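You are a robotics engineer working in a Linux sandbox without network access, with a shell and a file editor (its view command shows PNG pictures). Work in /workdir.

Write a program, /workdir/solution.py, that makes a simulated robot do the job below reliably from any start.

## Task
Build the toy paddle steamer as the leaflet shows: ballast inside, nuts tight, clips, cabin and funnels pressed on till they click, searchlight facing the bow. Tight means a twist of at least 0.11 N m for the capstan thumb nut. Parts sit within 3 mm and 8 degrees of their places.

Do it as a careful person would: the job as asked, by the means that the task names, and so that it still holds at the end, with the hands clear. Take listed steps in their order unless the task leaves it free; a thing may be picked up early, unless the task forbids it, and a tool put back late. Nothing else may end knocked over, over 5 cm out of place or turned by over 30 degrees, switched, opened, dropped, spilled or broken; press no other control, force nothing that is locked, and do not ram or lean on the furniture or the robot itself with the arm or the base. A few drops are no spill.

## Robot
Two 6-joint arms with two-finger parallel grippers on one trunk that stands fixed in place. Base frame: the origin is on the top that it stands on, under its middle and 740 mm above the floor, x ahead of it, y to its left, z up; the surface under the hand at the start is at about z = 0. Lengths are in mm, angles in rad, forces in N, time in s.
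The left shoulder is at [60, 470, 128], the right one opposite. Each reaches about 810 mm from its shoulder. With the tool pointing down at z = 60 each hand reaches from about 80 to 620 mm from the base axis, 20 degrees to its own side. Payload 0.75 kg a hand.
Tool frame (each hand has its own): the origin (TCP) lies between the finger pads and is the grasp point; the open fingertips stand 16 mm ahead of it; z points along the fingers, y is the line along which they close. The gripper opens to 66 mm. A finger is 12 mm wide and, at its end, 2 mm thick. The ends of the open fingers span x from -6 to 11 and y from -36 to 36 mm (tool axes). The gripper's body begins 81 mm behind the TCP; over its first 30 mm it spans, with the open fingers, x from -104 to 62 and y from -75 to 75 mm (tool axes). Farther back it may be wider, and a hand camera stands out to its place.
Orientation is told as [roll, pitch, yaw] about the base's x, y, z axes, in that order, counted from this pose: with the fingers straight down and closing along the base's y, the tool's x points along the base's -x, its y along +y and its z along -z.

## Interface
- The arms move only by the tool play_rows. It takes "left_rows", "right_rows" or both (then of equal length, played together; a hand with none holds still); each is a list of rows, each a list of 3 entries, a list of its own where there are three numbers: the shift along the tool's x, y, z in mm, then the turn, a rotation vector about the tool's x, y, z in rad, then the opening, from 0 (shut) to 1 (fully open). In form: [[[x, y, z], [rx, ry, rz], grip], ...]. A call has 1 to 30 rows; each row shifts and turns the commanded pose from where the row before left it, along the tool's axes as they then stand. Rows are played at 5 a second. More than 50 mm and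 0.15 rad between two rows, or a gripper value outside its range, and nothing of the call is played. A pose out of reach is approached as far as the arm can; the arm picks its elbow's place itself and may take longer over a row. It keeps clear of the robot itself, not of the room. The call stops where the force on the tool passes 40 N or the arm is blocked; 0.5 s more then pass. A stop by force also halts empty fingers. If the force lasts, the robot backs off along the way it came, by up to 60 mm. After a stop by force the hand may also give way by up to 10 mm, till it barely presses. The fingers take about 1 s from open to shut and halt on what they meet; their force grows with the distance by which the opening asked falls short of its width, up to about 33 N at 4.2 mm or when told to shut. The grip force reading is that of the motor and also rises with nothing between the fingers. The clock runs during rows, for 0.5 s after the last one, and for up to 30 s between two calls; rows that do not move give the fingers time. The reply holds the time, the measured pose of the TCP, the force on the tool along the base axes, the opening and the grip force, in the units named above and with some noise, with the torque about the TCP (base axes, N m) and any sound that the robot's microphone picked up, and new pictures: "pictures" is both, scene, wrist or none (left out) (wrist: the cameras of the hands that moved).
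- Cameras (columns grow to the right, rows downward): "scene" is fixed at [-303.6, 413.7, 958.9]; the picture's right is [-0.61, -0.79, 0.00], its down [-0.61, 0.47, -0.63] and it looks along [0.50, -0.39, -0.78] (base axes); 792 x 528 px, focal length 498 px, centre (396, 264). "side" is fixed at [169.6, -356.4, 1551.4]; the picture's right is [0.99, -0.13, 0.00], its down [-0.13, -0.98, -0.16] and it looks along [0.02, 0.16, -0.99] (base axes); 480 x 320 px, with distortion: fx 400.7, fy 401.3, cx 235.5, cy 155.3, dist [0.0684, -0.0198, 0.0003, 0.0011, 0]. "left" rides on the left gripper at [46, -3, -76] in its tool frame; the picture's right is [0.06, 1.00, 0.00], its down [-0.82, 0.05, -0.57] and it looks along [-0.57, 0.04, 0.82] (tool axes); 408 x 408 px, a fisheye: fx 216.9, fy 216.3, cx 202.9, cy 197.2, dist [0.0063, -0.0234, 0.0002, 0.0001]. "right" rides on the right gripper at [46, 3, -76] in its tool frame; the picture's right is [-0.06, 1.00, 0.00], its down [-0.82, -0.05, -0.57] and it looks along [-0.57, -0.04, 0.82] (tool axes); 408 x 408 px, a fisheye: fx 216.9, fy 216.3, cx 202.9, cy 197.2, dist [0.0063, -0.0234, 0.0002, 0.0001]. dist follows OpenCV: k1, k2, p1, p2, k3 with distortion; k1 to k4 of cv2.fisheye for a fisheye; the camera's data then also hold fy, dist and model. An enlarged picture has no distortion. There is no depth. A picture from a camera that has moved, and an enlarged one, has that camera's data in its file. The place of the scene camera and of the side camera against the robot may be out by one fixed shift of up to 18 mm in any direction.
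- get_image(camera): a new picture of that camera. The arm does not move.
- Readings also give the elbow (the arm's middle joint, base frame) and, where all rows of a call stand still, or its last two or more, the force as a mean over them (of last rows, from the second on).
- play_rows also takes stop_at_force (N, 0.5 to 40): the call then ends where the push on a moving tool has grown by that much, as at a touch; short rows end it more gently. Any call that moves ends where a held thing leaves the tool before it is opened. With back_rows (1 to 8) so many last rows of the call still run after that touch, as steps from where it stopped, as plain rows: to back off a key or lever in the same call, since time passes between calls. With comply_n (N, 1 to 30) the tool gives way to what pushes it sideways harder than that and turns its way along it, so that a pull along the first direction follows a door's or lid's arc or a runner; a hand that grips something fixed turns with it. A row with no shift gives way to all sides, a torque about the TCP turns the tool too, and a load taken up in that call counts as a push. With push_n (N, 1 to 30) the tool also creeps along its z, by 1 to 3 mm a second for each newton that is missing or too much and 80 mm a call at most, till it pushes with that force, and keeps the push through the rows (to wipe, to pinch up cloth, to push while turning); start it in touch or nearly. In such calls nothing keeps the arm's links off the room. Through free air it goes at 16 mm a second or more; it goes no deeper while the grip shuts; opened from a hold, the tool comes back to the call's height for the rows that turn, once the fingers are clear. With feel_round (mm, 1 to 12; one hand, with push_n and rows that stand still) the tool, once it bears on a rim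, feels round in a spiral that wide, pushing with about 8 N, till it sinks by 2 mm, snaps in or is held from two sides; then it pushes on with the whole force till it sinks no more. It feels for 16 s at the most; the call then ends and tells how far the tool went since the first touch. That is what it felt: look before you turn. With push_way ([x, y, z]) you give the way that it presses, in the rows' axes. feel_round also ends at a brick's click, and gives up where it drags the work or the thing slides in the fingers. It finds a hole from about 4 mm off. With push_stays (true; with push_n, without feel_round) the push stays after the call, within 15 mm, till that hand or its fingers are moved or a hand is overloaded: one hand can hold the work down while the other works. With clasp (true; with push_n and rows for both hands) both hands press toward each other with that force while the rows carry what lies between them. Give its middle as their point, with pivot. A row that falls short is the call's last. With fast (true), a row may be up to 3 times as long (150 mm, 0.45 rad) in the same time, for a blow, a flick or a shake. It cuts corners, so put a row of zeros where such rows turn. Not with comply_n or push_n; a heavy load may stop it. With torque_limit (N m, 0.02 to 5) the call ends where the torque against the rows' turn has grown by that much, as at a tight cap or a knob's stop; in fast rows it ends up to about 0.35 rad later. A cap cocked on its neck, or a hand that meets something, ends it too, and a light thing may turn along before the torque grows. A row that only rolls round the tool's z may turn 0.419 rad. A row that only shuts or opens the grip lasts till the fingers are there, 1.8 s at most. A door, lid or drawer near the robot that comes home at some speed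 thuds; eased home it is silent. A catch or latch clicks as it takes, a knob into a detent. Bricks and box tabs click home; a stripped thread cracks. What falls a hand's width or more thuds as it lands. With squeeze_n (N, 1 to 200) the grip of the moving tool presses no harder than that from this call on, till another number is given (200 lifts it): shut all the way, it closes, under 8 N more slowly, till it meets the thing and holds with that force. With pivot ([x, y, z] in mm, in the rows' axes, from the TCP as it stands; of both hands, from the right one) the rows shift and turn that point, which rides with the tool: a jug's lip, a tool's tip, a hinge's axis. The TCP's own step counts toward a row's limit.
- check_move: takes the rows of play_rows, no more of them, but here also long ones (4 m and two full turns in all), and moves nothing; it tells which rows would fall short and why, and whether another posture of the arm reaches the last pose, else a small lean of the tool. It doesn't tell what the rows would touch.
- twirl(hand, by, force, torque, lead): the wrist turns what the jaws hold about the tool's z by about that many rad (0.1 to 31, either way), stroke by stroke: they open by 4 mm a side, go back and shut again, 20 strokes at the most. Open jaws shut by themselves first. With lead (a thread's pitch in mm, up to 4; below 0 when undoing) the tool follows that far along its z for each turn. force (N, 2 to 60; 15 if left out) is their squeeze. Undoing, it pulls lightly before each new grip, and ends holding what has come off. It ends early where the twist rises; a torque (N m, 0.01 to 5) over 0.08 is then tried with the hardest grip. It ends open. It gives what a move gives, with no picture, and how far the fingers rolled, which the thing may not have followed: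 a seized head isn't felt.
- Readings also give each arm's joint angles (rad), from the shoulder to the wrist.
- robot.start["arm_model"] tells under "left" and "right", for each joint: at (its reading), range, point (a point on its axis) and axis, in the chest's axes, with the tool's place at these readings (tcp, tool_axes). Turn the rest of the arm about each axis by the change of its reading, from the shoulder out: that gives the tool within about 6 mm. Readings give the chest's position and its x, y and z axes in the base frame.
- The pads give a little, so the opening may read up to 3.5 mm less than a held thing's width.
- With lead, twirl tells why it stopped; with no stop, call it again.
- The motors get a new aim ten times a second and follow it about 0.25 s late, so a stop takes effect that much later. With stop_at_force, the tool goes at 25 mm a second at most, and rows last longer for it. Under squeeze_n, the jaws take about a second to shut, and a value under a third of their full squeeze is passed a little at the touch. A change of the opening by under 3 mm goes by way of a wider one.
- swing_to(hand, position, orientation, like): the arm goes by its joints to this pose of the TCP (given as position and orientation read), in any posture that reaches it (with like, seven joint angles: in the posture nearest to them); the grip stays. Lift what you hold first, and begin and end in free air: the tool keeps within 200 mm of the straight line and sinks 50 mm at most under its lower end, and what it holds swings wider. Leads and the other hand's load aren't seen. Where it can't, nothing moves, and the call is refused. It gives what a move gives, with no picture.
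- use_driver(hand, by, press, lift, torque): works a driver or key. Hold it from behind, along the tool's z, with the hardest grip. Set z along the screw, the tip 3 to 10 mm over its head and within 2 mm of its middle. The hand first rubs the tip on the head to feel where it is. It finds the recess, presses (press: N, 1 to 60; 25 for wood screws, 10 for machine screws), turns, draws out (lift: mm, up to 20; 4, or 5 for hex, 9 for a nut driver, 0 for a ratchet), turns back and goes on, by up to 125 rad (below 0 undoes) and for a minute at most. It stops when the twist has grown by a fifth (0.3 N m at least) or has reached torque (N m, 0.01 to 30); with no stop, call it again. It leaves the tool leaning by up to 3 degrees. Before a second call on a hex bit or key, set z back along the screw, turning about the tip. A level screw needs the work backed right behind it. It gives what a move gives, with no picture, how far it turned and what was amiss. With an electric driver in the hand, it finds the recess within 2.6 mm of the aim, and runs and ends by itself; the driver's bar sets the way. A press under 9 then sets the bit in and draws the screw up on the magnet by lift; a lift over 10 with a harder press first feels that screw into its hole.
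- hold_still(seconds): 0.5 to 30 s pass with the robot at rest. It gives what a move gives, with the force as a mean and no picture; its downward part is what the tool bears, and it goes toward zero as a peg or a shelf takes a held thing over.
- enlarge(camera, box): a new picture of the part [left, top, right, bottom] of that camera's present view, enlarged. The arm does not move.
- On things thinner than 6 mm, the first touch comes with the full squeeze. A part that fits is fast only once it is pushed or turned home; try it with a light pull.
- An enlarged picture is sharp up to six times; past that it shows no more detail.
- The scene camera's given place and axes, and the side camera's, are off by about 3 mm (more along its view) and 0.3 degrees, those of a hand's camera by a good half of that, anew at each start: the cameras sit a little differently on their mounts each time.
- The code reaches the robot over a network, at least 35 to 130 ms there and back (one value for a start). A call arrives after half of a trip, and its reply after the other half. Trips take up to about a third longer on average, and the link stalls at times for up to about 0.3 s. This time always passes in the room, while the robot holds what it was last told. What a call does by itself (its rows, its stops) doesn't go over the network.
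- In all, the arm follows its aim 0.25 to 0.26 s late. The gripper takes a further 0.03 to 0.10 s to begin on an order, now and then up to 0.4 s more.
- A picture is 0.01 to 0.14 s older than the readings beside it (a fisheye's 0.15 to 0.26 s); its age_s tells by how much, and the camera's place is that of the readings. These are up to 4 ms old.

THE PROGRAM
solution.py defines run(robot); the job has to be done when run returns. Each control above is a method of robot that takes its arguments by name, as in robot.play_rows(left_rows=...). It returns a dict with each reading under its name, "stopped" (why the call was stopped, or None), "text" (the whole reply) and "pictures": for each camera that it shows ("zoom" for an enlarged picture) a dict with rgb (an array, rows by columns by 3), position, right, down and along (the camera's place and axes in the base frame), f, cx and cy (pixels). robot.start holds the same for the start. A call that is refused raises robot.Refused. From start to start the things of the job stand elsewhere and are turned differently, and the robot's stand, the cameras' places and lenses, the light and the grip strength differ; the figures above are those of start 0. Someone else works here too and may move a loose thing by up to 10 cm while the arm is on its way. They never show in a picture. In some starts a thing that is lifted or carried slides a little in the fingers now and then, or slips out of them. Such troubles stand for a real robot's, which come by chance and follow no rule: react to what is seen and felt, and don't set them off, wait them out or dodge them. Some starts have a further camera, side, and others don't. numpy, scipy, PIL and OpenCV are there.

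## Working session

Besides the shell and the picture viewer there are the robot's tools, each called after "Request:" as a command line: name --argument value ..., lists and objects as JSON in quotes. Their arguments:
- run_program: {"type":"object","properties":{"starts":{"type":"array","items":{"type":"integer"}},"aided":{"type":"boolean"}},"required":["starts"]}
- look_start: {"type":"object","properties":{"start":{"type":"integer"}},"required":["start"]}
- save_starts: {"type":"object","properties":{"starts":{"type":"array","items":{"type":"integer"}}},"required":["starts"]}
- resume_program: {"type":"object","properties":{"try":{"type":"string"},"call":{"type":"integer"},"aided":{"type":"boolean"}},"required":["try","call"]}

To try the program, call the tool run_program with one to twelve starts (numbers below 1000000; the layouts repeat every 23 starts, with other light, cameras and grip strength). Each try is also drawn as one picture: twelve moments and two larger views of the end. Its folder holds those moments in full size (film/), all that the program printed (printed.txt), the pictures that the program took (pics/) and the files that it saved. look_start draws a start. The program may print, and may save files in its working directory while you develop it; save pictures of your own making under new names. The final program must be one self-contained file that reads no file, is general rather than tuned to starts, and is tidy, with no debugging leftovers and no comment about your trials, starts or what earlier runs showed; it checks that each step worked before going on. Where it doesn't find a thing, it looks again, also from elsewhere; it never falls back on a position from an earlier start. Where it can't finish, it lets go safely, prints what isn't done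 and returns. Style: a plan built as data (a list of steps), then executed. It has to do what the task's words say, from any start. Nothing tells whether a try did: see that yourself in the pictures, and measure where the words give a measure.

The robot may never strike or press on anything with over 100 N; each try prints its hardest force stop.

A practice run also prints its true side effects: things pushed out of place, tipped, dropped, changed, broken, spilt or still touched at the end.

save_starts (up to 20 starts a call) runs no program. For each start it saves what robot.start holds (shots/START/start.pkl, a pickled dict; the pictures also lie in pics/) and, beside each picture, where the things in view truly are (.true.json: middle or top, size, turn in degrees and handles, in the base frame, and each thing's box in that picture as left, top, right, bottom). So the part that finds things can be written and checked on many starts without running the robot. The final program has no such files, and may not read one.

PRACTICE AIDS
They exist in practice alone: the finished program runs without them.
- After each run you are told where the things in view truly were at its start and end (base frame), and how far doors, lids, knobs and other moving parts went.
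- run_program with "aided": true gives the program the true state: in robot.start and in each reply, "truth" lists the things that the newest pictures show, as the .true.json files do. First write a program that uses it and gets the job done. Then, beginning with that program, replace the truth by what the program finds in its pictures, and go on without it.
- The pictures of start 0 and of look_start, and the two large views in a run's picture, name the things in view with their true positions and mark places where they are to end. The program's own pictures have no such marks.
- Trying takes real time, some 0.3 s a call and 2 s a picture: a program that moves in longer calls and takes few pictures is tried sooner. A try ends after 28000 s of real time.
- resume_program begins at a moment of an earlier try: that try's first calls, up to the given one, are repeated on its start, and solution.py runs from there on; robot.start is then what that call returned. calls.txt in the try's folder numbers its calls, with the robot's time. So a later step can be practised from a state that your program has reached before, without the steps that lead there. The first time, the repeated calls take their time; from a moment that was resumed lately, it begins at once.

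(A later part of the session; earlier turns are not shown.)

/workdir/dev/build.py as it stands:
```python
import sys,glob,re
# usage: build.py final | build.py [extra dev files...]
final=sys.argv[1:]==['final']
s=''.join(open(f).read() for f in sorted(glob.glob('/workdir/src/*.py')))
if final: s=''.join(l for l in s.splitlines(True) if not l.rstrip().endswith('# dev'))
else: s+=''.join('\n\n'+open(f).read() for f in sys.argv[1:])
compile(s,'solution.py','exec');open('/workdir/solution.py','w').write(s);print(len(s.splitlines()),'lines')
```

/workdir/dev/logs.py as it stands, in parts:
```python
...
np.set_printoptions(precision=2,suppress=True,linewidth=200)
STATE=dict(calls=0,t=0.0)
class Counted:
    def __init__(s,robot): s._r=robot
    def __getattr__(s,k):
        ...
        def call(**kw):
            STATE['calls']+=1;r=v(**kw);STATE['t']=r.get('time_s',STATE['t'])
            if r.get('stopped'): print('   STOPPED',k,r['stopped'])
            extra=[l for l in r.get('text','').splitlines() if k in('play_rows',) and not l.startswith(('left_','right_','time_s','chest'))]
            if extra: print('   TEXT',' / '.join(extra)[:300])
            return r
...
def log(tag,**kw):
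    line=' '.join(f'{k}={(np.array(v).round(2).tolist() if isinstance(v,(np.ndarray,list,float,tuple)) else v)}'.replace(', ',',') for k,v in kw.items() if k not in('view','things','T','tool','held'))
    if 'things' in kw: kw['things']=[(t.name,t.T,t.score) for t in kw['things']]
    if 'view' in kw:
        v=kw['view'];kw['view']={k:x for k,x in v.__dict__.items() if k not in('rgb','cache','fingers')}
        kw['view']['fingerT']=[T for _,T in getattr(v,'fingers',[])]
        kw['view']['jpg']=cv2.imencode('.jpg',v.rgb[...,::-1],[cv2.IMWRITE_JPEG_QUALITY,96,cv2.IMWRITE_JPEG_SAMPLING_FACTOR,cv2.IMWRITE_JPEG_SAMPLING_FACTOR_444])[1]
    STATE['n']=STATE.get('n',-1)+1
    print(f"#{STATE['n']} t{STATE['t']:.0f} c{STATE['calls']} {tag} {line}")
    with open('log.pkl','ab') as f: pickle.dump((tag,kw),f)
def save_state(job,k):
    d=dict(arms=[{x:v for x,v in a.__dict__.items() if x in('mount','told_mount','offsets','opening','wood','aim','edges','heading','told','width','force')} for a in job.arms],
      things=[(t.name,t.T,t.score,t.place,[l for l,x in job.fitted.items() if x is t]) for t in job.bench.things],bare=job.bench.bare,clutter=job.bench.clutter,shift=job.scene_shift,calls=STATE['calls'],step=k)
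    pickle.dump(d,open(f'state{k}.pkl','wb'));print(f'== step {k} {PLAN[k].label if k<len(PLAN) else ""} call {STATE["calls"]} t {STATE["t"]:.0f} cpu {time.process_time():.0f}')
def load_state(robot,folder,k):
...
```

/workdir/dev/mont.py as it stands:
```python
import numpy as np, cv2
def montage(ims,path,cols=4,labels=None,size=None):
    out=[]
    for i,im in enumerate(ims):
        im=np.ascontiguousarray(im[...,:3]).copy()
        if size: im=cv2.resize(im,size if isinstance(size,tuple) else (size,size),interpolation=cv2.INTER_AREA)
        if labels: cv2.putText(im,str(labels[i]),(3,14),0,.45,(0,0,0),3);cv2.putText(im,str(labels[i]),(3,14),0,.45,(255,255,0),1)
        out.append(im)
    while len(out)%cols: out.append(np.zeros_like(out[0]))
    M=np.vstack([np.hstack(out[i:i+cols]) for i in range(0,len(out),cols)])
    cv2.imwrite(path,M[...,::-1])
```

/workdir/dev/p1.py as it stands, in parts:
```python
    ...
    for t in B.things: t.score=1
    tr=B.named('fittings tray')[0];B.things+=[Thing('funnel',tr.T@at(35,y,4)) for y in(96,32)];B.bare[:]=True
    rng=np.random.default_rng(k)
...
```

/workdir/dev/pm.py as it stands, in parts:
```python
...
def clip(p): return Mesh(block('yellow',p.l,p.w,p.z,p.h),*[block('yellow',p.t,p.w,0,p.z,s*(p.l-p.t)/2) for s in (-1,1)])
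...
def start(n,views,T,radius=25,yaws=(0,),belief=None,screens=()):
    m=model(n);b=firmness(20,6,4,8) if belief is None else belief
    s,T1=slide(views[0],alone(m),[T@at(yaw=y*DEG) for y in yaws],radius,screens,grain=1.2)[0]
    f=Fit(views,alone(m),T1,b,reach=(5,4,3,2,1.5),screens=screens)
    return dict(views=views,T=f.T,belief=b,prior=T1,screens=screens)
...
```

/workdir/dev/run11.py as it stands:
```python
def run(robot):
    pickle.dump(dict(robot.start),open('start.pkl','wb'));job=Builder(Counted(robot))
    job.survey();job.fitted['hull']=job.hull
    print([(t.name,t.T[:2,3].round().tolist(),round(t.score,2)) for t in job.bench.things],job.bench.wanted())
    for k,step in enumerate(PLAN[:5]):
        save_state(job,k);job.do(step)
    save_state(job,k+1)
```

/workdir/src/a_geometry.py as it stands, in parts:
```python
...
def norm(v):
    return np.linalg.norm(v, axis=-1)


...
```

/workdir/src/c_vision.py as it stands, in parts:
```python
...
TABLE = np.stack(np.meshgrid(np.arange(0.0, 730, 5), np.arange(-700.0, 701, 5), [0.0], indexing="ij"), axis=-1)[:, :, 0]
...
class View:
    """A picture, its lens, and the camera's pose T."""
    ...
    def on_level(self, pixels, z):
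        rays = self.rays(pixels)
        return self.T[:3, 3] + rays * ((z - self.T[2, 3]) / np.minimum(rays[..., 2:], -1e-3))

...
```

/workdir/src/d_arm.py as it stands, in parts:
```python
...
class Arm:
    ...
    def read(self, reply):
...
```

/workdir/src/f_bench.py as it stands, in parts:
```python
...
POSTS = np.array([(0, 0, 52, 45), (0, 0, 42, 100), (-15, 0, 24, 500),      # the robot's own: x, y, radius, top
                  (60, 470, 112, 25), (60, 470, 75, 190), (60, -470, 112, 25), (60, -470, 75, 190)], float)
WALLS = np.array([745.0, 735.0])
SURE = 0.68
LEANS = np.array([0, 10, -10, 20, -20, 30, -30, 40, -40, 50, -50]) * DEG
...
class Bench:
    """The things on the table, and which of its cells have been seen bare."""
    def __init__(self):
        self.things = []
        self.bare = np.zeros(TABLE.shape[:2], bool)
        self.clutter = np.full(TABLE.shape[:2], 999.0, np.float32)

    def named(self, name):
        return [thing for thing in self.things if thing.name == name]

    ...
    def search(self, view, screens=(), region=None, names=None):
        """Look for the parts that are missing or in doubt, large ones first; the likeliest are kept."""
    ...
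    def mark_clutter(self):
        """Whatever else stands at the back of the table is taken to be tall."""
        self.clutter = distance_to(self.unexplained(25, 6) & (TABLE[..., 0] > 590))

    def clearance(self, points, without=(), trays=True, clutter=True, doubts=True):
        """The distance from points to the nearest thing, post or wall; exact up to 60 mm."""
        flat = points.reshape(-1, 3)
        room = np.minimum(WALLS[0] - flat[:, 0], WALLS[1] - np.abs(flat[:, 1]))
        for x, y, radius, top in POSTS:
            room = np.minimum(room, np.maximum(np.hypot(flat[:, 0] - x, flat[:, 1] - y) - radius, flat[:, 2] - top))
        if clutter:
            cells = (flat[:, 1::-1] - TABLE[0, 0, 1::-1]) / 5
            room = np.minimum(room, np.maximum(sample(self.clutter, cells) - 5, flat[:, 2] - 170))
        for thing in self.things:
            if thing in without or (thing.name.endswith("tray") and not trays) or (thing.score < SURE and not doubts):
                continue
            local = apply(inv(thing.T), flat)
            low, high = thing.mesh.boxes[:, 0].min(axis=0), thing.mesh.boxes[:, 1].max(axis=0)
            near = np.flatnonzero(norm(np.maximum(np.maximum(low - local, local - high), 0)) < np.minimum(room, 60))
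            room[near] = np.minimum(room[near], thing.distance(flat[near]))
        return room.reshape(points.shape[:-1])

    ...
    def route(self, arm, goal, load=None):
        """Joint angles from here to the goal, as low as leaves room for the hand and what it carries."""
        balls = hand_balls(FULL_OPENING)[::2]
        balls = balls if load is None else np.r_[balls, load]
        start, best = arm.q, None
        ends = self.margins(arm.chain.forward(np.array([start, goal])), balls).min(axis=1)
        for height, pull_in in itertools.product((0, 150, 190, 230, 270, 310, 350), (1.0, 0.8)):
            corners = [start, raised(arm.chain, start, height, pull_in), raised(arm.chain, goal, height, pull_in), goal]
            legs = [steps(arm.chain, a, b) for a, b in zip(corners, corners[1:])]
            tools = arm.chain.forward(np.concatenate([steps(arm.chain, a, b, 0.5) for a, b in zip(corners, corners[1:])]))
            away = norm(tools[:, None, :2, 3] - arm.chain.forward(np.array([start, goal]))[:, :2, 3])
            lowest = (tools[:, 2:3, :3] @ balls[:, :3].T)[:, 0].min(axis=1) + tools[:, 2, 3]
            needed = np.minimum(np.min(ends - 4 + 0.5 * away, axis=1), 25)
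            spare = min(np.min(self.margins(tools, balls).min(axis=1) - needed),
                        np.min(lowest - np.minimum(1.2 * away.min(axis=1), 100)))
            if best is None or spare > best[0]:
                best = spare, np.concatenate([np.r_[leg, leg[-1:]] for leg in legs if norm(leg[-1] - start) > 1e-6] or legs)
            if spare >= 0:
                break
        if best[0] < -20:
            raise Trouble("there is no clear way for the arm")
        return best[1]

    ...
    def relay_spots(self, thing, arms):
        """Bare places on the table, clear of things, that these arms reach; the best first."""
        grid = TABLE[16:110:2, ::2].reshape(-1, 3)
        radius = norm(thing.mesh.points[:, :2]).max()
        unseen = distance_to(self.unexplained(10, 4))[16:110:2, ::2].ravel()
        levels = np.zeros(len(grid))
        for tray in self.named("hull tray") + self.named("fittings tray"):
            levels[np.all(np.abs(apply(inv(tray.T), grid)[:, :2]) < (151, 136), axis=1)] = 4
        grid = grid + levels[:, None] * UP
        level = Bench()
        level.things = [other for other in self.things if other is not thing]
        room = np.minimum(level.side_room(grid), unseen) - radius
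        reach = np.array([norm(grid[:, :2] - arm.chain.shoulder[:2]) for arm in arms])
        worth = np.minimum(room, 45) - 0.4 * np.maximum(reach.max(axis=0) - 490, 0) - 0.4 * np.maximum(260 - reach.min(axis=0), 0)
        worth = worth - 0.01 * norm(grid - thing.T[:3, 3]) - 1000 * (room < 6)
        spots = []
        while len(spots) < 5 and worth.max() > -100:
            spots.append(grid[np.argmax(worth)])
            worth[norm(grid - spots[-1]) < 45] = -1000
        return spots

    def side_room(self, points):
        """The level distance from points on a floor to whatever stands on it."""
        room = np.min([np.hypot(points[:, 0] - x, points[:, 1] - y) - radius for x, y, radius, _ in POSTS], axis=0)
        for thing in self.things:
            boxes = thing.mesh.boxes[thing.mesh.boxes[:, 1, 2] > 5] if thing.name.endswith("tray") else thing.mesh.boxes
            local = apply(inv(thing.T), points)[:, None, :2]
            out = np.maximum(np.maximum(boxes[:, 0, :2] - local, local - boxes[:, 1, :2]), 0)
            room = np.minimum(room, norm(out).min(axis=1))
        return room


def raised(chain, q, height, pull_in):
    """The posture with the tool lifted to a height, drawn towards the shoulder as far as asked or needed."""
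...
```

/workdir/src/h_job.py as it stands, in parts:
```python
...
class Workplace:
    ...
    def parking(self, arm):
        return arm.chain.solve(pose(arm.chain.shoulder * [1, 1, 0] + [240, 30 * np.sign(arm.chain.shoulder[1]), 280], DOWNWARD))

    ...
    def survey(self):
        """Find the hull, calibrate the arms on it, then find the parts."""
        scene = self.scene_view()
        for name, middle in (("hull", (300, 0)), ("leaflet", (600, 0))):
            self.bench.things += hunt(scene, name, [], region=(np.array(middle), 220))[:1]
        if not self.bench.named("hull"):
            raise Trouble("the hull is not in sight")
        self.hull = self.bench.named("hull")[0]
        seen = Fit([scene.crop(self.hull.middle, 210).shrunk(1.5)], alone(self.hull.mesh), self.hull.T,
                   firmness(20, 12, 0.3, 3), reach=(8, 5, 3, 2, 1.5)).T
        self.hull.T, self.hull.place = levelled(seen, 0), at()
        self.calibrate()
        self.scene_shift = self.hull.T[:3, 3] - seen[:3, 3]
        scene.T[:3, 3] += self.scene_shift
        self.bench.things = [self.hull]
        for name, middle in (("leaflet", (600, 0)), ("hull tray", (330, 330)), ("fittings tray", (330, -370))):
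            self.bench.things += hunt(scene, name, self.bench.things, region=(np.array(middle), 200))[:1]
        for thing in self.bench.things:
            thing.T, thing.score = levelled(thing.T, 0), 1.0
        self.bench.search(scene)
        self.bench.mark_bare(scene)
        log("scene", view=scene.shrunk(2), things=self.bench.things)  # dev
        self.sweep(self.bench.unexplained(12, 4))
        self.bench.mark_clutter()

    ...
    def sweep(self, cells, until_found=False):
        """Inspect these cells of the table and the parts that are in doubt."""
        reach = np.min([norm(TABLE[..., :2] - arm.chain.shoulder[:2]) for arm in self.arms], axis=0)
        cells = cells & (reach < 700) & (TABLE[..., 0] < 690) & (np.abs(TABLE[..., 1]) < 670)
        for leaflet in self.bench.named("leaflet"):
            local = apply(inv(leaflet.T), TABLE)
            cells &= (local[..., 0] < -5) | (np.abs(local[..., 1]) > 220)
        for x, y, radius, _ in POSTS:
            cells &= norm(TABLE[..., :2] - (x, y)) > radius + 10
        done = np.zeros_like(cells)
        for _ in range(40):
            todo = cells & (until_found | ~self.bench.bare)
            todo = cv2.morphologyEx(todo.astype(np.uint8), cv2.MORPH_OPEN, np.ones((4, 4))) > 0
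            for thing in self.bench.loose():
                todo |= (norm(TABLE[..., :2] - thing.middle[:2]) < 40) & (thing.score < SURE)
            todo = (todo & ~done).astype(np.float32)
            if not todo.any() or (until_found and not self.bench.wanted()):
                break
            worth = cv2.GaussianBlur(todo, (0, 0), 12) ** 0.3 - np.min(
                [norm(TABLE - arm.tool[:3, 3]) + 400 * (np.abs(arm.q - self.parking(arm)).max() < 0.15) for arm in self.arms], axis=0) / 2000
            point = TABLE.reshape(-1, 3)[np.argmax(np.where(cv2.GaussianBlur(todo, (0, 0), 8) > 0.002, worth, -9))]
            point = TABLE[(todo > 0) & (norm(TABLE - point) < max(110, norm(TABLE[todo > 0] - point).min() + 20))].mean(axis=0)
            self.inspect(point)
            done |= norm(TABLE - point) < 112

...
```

View /workdir/pics/m.png

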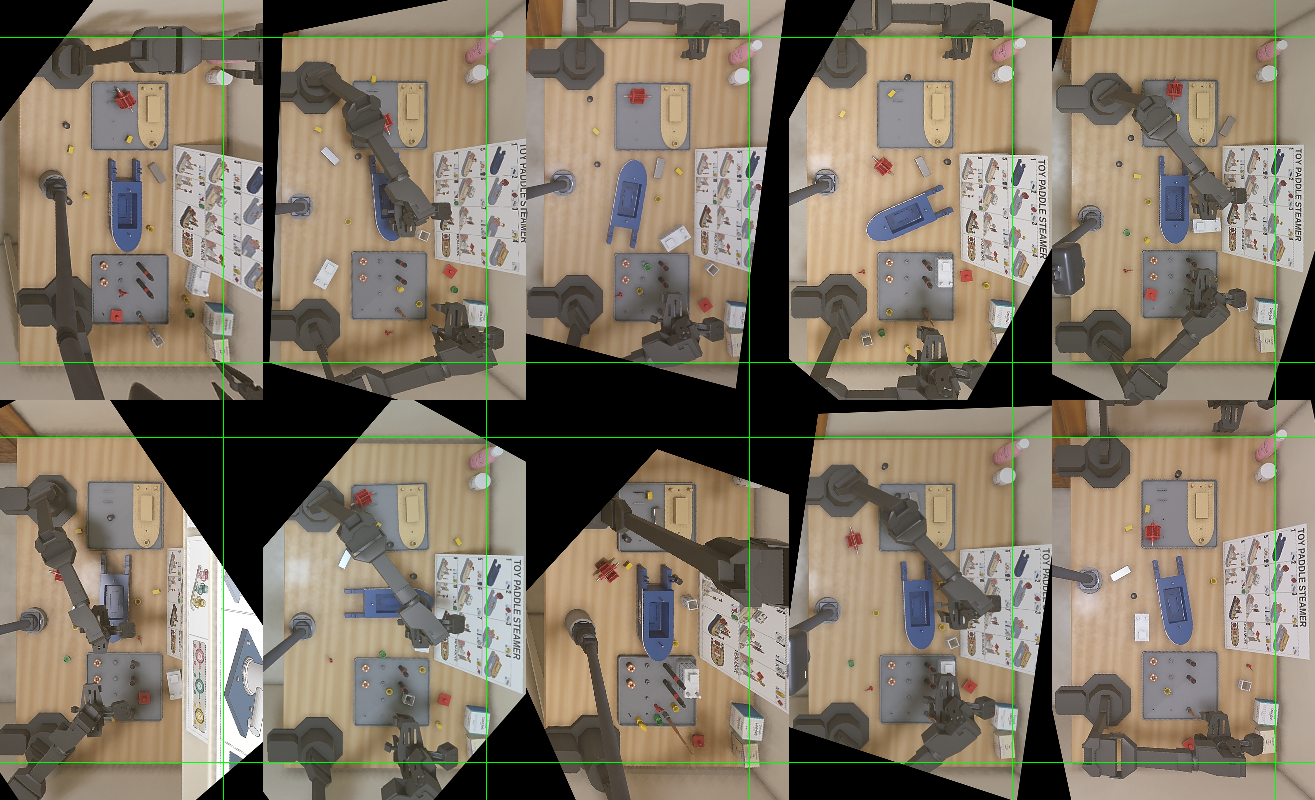

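```bash
cd /workdir; python3 - <<'E'
import cv2,numpy as np
ims=[cv2.imread(f'shots/{k}/pics/000_scene.png') for k in (0,12,9,16)]
cv2.imwrite('pics/m.png',np.vstack([np.hstack(ims[:2]),np.hstack(ims[2:])]))
E
```

```text
(no output)
```

View /workdir/pics/m.png

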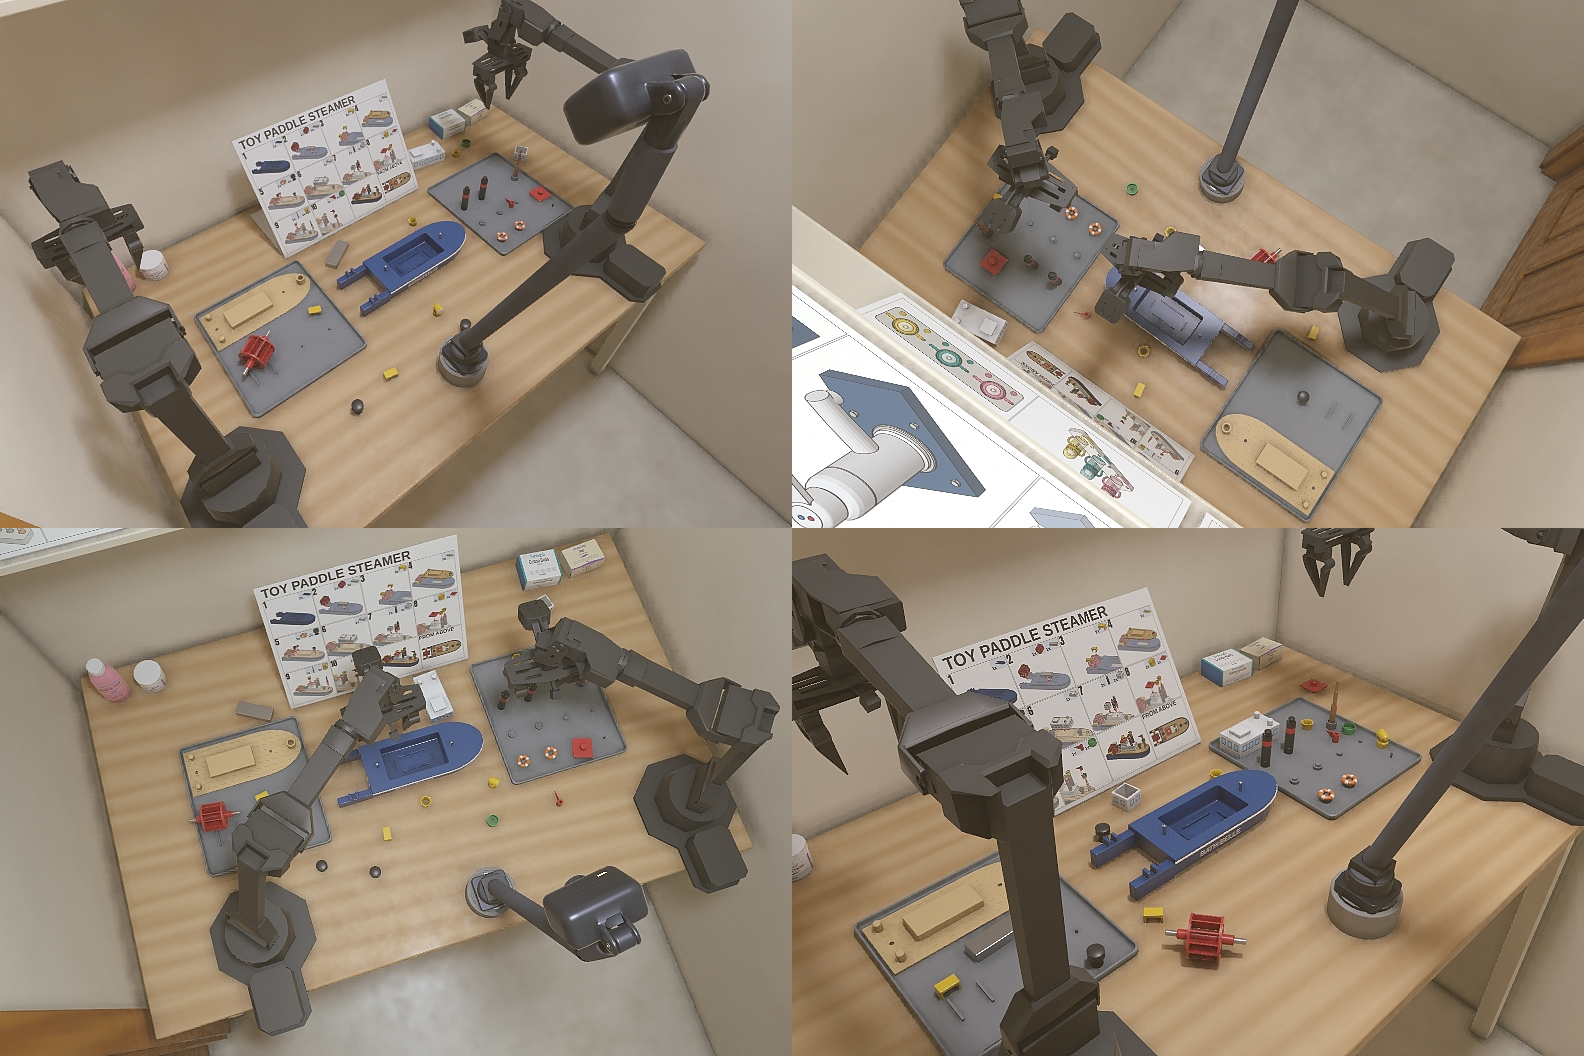

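```bash
cd /workdir; cat > /tmp/w.py <<'E'
exec(open('/workdir/dev/lib.py').read())
for k,px,ox in ((0,[(0,17),(75,0)],305),(12,[(0,207),(400,492)],355),(9,[(0,47),(180,0)],355)):
    v=View(pickle.load(open(f'shots/{k}/start.pkl','rb'))['pictures']['scene'])
    print(k,[(z,(v.on_level(px,z)[:,0]-ox).round().tolist()) for z in (400,500,600,700,800,900)])
E
python3 /tmp/w.py
```

```text
0 [(400, [946.0, 932.0]), (500, [668.0, 656.0]), (600, [390.0, 381.0]), (700, [112.0, 105.0]), (800, [-167.0, -171.0]), (900, [-445.0, -446.0])]
12 [(400, [198.0, 200.0]), (500, [190.0, 192.0]), (600, [182.0, 184.0]), (700, [174.0, 176.0]), (800, [167.0, 168.0]), (900, [159.0, 160.0])]
9 [(400, [401.0, 400.0]), (500, [321.0, 320.0]), (600, [240.0, 239.0]), (700, [159.0, 159.0]), (800, [79.0, 78.0]), (900, [-2.0, -2.0])]
```

```bash
cd /workdir; python3 - <<'E'
p='src/f_bench.py';s=open(p).read()
s=s.replace('''WALLS = np.array([745.0, 735.0])
''','''ALCOVE = np.array([[-420.0, -312.0], [375.0, 988.0]])   # the table's corners, between walls, from the fittings tray
SHELF_HEIGHT = 640.0
''')
s=s.replace('''        self.things = []
        self.bare =''','''        self.things, self.walls = [], np.array([[-100.0, -570.0], [670.0, 570.0]])
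        self.bare =''')
s=s.replace('''        room = np.minimum(WALLS[0] - flat[:, 0], WALLS[1] - np.abs(flat[:, 1]))
''','''        room = np.minimum(self.to_walls(flat), SHELF_HEIGHT - flat[:, 2])
''')
s=s.replace('''    def clearance(self,''','''    def to_walls(self, points):
        return np.minimum((self.walls[1] - points[..., :2]).min(axis=-1), points[..., 1] - self.walls[0, 1])

    def clearance(self,''')
s=s.replace('''        for height, pull_in in itertools.product((0, 150, 190, 230, 270, 310, 350), (1.0, 0.8)):
            corners = [start, raised(arm.chain, start, height, pull_in), raised(arm.chain, goal, height, pull_in), goal]
''','''        for swing_in, height, pull_in in itertools.product((0, 1), (0, 150, 190, 230, 270, 310, 350), (1.0, 0.8)):
            corners = [raised(arm.chain, q, height, pull_in) for q in (start, goal)]
            inward = [q + (np.clip(q[0], *sorted(-np.sign(arm.chain.shoulder[1]) * np.array([0.35, 1.0]))) - q[0]) * np.eye(6)[0]
                      for q in corners]
            corners = [start, corners[0], *inward * swing_in, corners[1], goal]
''')
s=s.replace('''np.concatenate([np.r_[leg, leg[-1:]] for leg in legs if norm(leg[-1] - start) > 1e-6] or legs)''','''np.concatenate([np.r_[leg, leg[-1:]] for leg, a in zip(legs, corners) if norm(leg[-1] - a) > 1e-6] or legs)''')
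s=s.replace('''        if best[0] < -20:
''','''        if best[0] < 0: log("route", spare=best[0], start=start, goal=goal, side=arm.side)  # dev
        if best[0] < -20:
''')
s=s.replace('''(TABLE[..., 0] > 590))''','''(TABLE[..., 0] > self.walls[1, 0] - 125))''')
s=s.replace('''        room = np.min([np.hypot(points[:, 0] - x, points[:, 1] - y) - radius for x, y, radius, _ in POSTS], axis=0)
''','''        room = np.min([self.to_walls(points) - 60] + [norm(points[:, :2] - (x, y)) - radius for x, y, radius, _ in POSTS], axis=0)
''')
s=s.replace('''        level = Bench()
''','''        level = copy.copy(self)
''')
open(p,'w').write(s)
p='src/h_job.py';s=open(p).read()
s=s.replace("[240, 30 * np.sign(arm.chain.shoulder[1]), 280]","[240, -10 * np.sign(arm.chain.shoulder[1]), 280]")
s=s.replace('''        self.bench.search(scene)
''','''        for tray in self.bench.named("fittings tray"):
            self.bench.walls = tray.T[:2, 3] + ALCOVE
        self.bench.search(scene)
''')
s=s.replace("cells & (reach < 700) & (TABLE[..., 0] < 690) & (np.abs(TABLE[..., 1]) < 670)","cells & (reach < 700) & (self.bench.to_walls(TABLE) > 40)")
open(p,'w').write(s)
p='dev/logs.py';s=open(p).read()
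s=s.replace("STATE=dict(calls=0,t=0.0)","STATE=dict(calls=0,t=0.0)\ndef say(*a):\n    with open('log.txt','a') as f: print(*a,file=f)")
s=s.replace("print('   STOPPED',k,r['stopped'])","say('   STOPPED',k,r['stopped'][:150],[(x,r[x]) for x in r if x.endswith(('position','_force')) and x[:5] in('left_','right') and 'grasp' not in x and (x[:4] in str(list(kw)) or x[:4] in str(kw.get('hand')))])")
s=s.replace("('left_','right_','time_s','chest')","('left_','right_','time_s','chest','left joints allow','right joints allow','stops so far','stopped in')")
s=s.replace("print('   TEXT'","say('   TEXT'").replace('print(f"#','say(f"#').replace(";print(f'== step",";say(f'== step")
s+='''def guarded(f):
    def run(robot):
        try: f(robot)
        except Exception as e:
            say(traceback.format_exc());print('FAILED',repr(e)[:150],traceback.extract_tb(e.__traceback__)[-1][1:3])
        print(f'cpu {time.process_time():.0f} mem',__import__('resource').getrusage(0).ru_maxrss//1024)
    return run
'''
open(p,'w').write(s)
p='dev/run11.py';s=open(p).read()
s='@guarded\n'+s.replace('print(','say(')
open(p,'w').write(s)
p='dev/p1.py';s=open(p).read()
s=s.replace("tr=B.named('fittings tray')[0];","tr=B.named('fittings tray')[0];B.walls=tr.T[:2,3]+ALCOVE;")
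open(p,'w').write(s)
E
python3 dev/build.py dev/logs.py dev/run11.py
```

```text
1956 lines
```

Request:
run_program --starts '[0,1,4]'

```text
start 0: the program ran to its end; ended at 182 s after 88 calls; force stops 0; side effects: none; picture: runs/012_start0/film.png
truly, at the start (base frame, mm): toy boat hull middle [275.0, -75.0, 29.0], turned -90.0 degrees; ballast weight middle [410.0, 42.0, 8.0], turned 124.0 degrees; paddle wheel middle [270.0, 329.0, 33.0], turned 33.0 degrees; boat deck middle [390.0, 263.0, 15.0], turned -90.0 degrees; life ring middle [200.0, -317.0, 15.0], turned -90.0 degrees; life ring middle [200.0, -381.0, 15.0], turned -90.0 degrees; wheelhouse middle [400.0, -594.0, 14.0], turned -145.0 degrees; wheelhouse roof middle [249.0, -512.0, 15.0], turned 83.0 degrees; searchlight middle [131.0, -44.0, 16.0], turned 170.0 degrees; funnel crown middle [522.0, -451.0, 7.0], turned -162.0 degrees; funnel crown middle [383.0, -176.0, 7.0], turned -23.0 degrees; mast middle [340.0, -509.0, 56.0], turned -90.0 degrees; lookout basket middle [540.0, -507.0, 7.0], turned 8.0 degrees; pennant middle [279.0, -422.0, 13.0], turned 176.0 degrees; bearing clip middle [297.0, 175.0, 12.0], turned 65.0 degrees; bearing clip middle [72.0, 133.0, 8.0], turned -103.0 degrees
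truly, at the end (base frame, mm): toy boat hull middle [275.0, -74.0, 29.0], turned -90.0 degrees; ballast weight middle [410.0, 42.0, 8.0], turned 124.0 degrees; paddle wheel middle [275.0, 62.0, 36.0], turned -91.0 degrees; boat deck middle [390.0, 263.0, 15.0], turned -90.0 degrees; life ring middle [200.0, -317.0, 15.0], turned -90.0 degrees; life ring middle [200.0, -381.0, 15.0], turned -90.0 degrees; wheelhouse middle [400.0, -594.0, 14.0], turned -145.0 degrees; wheelhouse roof middle [249.0, -512.0, 15.0], turned 83.0 degrees; searchlight middle [131.0, -44.0, 16.0], turned 170.0 degrees; funnel crown middle [522.0, -451.0, 7.0], turned -162.0 degrees; funnel crown middle [383.0, -176.0, 7.0], turned -23.0 degrees; mast middle [340.0, -509.0, 56.0], turned -90.0 degrees; lookout basket middle [540.0, -507.0, 7.0], turned 8.0 degrees; pennant middle [279.0, -422.0, 13.0], turned 176.0 degrees; bearing clip middle [297.0, 175.0, 12.0], turned 65.0 degrees; bearing clip middle [72.0, 133.0, 8.0], turned -103.0 degrees
FAILED Trouble('no grip on the ballast has room') (1690, 'plan')
cpu 26 mem 294

start 1: the program ran to its end; ended at 138 s after 56 calls; force stops 0; side effects: none; picture: runs/012_start1/film.png
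truly, at the start (base frame, mm): toy boat hull middle [318.0, 21.0, 29.0], turned -89.0 degrees; ballast weight middle [264.0, 302.0, 12.0], turned 160.0 degrees; paddle wheel middle [116.0, 178.0, 29.0], turned -149.0 degrees; boat deck middle [440.0, 363.0, 15.0], turned -90.0 degrees; life ring middle [250.0, -217.0, 15.0], turned -90.0 degrees; life ring middle [250.0, -281.0, 15.0], turned -90.0 degrees; wheelhouse middle [427.0, -112.0, 14.0], turned -125.0 degrees; wheelhouse roof middle [456.0, -389.0, 15.0], turned -54.0 degrees; searchlight middle [560.0, -273.0, 16.0], turned 15.0 degrees; funnel crown middle [428.0, 19.0, 7.0], turned 174.0 degrees; funnel crown middle [147.0, -117.0, 7.0], turned -54.0 degrees; mast middle [390.0, -409.0, 56.0], turned -90.0 degrees; lookout basket middle [559.0, -428.0, 7.0], turned -95.0 degrees; pennant middle [86.0, -217.0, 9.0], turned -82.0 degrees; bearing clip middle [112.0, -18.0, 8.0], turned -36.0 degrees; bearing clip middle [577.0, 306.0, 8.0], turned -71.0 degrees
truly, at the end (base frame, mm): toy boat hull middle [318.0, 21.0, 29.0], turned -89.0 degrees; ballast weight middle [264.0, 302.0, 12.0], turned 160.0 degrees; paddle wheel middle [116.0, 178.0, 29.0], turned -149.0 degrees; boat deck middle [440.0, 363.0, 15.0], turned -90.0 degrees; life ring middle [250.0, -217.0, 15.0], turned -90.0 degrees; life ring middle [250.0, -281.0, 15.0], turned -90.0 degrees; wheelhouse middle [427.0, -112.0, 14.0], turned -125.0 degrees; wheelhouse roof middle [456.0, -389.0, 15.0], turned -54.0 degrees; searchlight middle [560.0, -273.0, 16.0], turned 15.0 degrees; funnel crown middle [428.0, 19.0, 7.0], turned 174.0 degrees; funnel crown middle [147.0, -117.0, 7.0], turned -54.0 degrees; mast middle [390.0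, -409.0, 56.0], turned -90.0 degrees; lookout basket middle [559.0, -428.0, 7.0], turned -95.0 degrees; pennant middle [86.0, -217.0, 9.0], turned -82.0 degrees; bearing clip middle [112.0, -18.0, 8.0], turned -36.0 degrees; bearing clip middle [577.0, 306.0, 8.0], turned -71.0 degrees
FAILED Trouble('there is no clear way for the arm') (1300, 'route')
cpu 20 mem 265

start 4: the program ran to its end; ended at 94 s after 42 calls; force stops 0; side effects: none; picture: runs/012_start4/film.png
truly, at the start (base frame, mm): toy boat hull middle [269.0, -32.0, 29.0], turned -89.0 degrees; ballast weight middle [113.0, 257.0, 8.0], turned -174.0 degrees; paddle wheel middle [237.0, 388.0, 33.0], turned -90.0 degrees; boat deck middle [390.0, 313.0, 15.0], turned -90.0 degrees; life ring middle [200.0, -267.0, 15.0], turned -90.0 degrees; life ring middle [200.0, -331.0, 15.0], turned -90.0 degrees; wheelhouse middle [581.0, -370.0, 14.0], turned 54.0 degrees; wheelhouse roof middle [32.0, -313.0, 11.0], turned -4.0 degrees; searchlight middle [483.0, -415.0, 16.0], turned -70.0 degrees; funnel crown middle [430.0, -405.0, 11.0], turned -65.0 degrees; funnel crown middle [599.0, -306.0, 7.0], turned -24.0 degrees; mast middle [340.0, -459.0, 56.0], turned -90.0 degrees; lookout basket middle [140.0, -174.0, 7.0], turned 146.0 degrees; pennant middle [258.0, -538.0, 9.0], turned 118.0 degrees; bearing clip middle [270.0, 307.0, 12.0], turned -12.0 degrees; bearing clip middle [398.0, -106.0, 8.0], turned -40.0 degrees
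truly, at the end (base frame, mm): toy boat hull middle [269.0, -32.0, 29.0], turned -89.0 degrees; ballast weight middle [113.0, 257.0, 8.0], turned -174.0 degrees; paddle wheel middle [237.0, 388.0, 33.0], turned -90.0 degrees; boat deck middle [390.0, 313.0, 15.0], turned -90.0 degrees; life ring middle [200.0, -267.0, 15.0], turned -90.0 degrees; life ring middle [200.0, -331.0, 15.0], turned -90.0 degrees; wheelhouse middle [581.0, -370.0, 14.0], turned 54.0 degrees; wheelhouse roof middle [32.0, -313.0, 11.0], turned -4.0 degrees; searchlight middle [483.0, -415.0, 16.0], turned -70.0 degrees; funnel crown middle [430.0, -405.0, 11.0], turned -65.0 degrees; funnel crown middle [599.0, -306.0, 7.0], turned -24.0 degrees; mast middle [340.0, -459.0, 56.0], turned -90.0 degrees; lookout basket middle [140.0, -174.0, 7.0], turned 146.0 degrees; pennant middle [258.0, -538.0, 9.0], turned 118.0 degrees; bearing clip middle [270.0, 307.0, 12.0], turned -12.0 degrees; bearing clip middle [398.0, -106.0, 8.0], turned -40.0 degrees
FAILED Trouble('the left arm was stopped: stopped in row 11 (left hand): the arm was blocked (upper arm on something outside); the commanded pose is now the  (1458, 'drive')
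cpu 16 mem 243
```

```bash
cd /workdir; for k in 0 1 4; do echo "--- $k"; grep -v "calibrate\|^  File\|^    \|Traceback" runs/012_start$k/log.txt | cut -c1-330; grep STOPPED runs/012_start$k/log.txt; done
```

```text
--- 0
#10 t68 c36 scene 
#11 t83 c38 inspect side=left point=[293.95,495.56,0.0]
#12 t88 c40 inspect side=left point=[554.11,504.63,0.0]
#13 t92 c42 inspect side=left point=[282.76,330.88,0.0]
#14 t103 c45 inspect side=right point=[54.06,-104.66,0.0]
#15 t112 c48 inspect side=right point=[95.01,-627.79,0.0]
#16 t119 c50 inspect side=right point=[411.58,-566.83,0.0]
#17 t122 c52 inspect side=right point=[626.66,-500.5,0.0]
#18 t125 c54 inspect side=right point=[633.89,-306.39,0.0]
#19 t129 c56 inspect side=right point=[337.5,-237.5,0.0]
#20 t134 c58 inspect side=right point=[41.52,-323.48,0.0]
#21 t142 c61 inspect side=left point=[437.5,30.0,0.0]
[('hull', [274.0, -75.0], 1.0), ('leaflet', [480.0, -64.0], 1.0), ('hull tray', [303.0, 265.0], 1.0), ('fittings tray', [307.0, -417.0], 1.0), ('funnel', [339.0, -319.0], 0.88), ('funnel', [339.0, -383.0], 0.87), ('deck', [391.0, 263.0], 0.85), ('cabin', [562.0, -365.0], 0.8), ('clip', [297.0, 175.0], 0.91), ('pennant', [266.0, 
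== step 0 paddle wheel call 61 t 142 cpu 25
#22 t142 c61 plan name=paddle wheel cost=0.05 lean=0.0 yaw=0.0 side=left at=[272.1,329.38,-1.71] relay=None
#23 t146 c63 locate name=paddle wheel score=0.73 moved=[-1.76,1.46,-0.08,0.0,-0.01,-0.01]
#24 t152 c67 close name=paddle wheel score=0.7 moved=[-0.13,-0.69,2.74,-0.01,-0.0,-0.0]
#25 t155 c69 grip name=paddle wheel width=42.9 miss=[-0.17,0.81,-0.09,0.01,0.0,-0.0] shift=[-0.01,-0.32,-0.59,-0.0,-0.0,0.01] text=
#26 t162 c72 boat support=0.89 seen=355 moved=[0.51,0.69,0.45,0.0,-0.0,-0.0]
#27 t162 c73 held name=paddle wheel support=[0.77,0.77] seen=101 moved=[0.87,1.34,0.17,-0.01,0.01,-0.01]
#28 t162 c73 mouth name=hull support=0.87 seen=168 moved=[0.23,-0.08,0.69,-0.0,-0.0,-0.0] hname=paddle wheel
#29 t168 c77 held name=paddle wheel support=[0.77,0.77] seen=101 moved=[0.11,-0.26,-0.1,0.0,0.0,0.0]
#30 t168 c77 mouth name=hull support=0.89 seen=173 moved=[0.16,-0.16,0.88,-0.0,-0.0,-0.0] hname=paddle wheel
#31 t171 c79 trim tries=1 miss=[0.09,0.3,0.0,-0.07,-0.11,0.1] above=5.16
#32 t173 c81 dip name=paddle wheel aside=[0,0] miss=[-1.87,-1.69,-10.58,1.68,1.31,-0.11]
#33 t175 c82 press newtons=3 left=-2.18 force=[1.44,-2.75,13.56] click=False stopped=None
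#34 t181 c87 boat support=0.9 seen=511 moved=[-0.57,1.68,0.01,-0.0,-0.0,-0.01]
#35 t181 c88 seat name=paddle wheel support=0.79 seen=118 miss=[-0.11,0.12,-2.38,0.02,1.61,0.11]
== step 1 ballast call 88 t 181 cpu 26
#36 t181 c88 plan name=ballast cost=4144.63 lean=50.0 yaw=180.0 side=left at=[-3.08,-8.14,3.4] relay=[170.0,80.0,0.0]
<run_path>.Trouble: no grip on the ballast has room

--- 1
#11 t80 c39 scene 
#12 t94 c41 inspect side=left point=[252.84,567.67,0.0]
#13 t99 c43 inspect side=left point=[103.26,291.86,0.0]
#14 t105 c45 inspect side=left point=[621.18,326.76,0.0]
#15 t117 c48 inspect side=right point=[690.0,-442.38,0.0]
#16 t120 c50 inspect side=right point=[553.75,-426.34,0.0]
#17 t126 c52 inspect side=right point=[16.98,-123.71,0.0]
#18 t138 c56 inspect side=left point=[122.21,162.4,0.0]
#19 t138 c56 route spare=-63.25 start=[-1.4,0.12,1.51,0.04,1.52,-0.22] goal=[2.88,-0.18,2.03,-0.31,1.71,-0.64] side=left
<run_path>.Trouble: there is no clear way for the arm

--- 4
#10 t69 c37 scene 
#11 t86 c39 inspect side=left point=[568.17,432.79,0.0]
#12 t90 c41 inspect side=left point=[244.02,510.15,0.0]
   STOPPED play_rows stopped in row 11 (left hand): the arm was blocked (upper arm on something outside); the commanded pose is now the measured one [('left_position', [181.8, 377.5, 214.9]), ('left_force', [0.7, 2.3, -0.5])]
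   TEXT the left upper arm leant on something, up to 71 N / hardest press of base, trunk or arm so far: 69 N
<run_path>.Trouble: the left arm was stopped: stopped in row 11 (left hand): the arm was blocked (upper arm on something outside); the commanded pose is now the measured one

   STOPPED play_rows stopped in row 11 (left hand): the arm was blocked (upper arm on something outside); the commanded pose is now the measured one [('left_position', [181.8, 377.5, 214.9]), ('left_force', [0.7, 2.3, -0.5])]
```

```bash
cd /workdir; python3 dev/lg.py 012_start0 23 24 26 30 32 35
```

```text
(no output)
```

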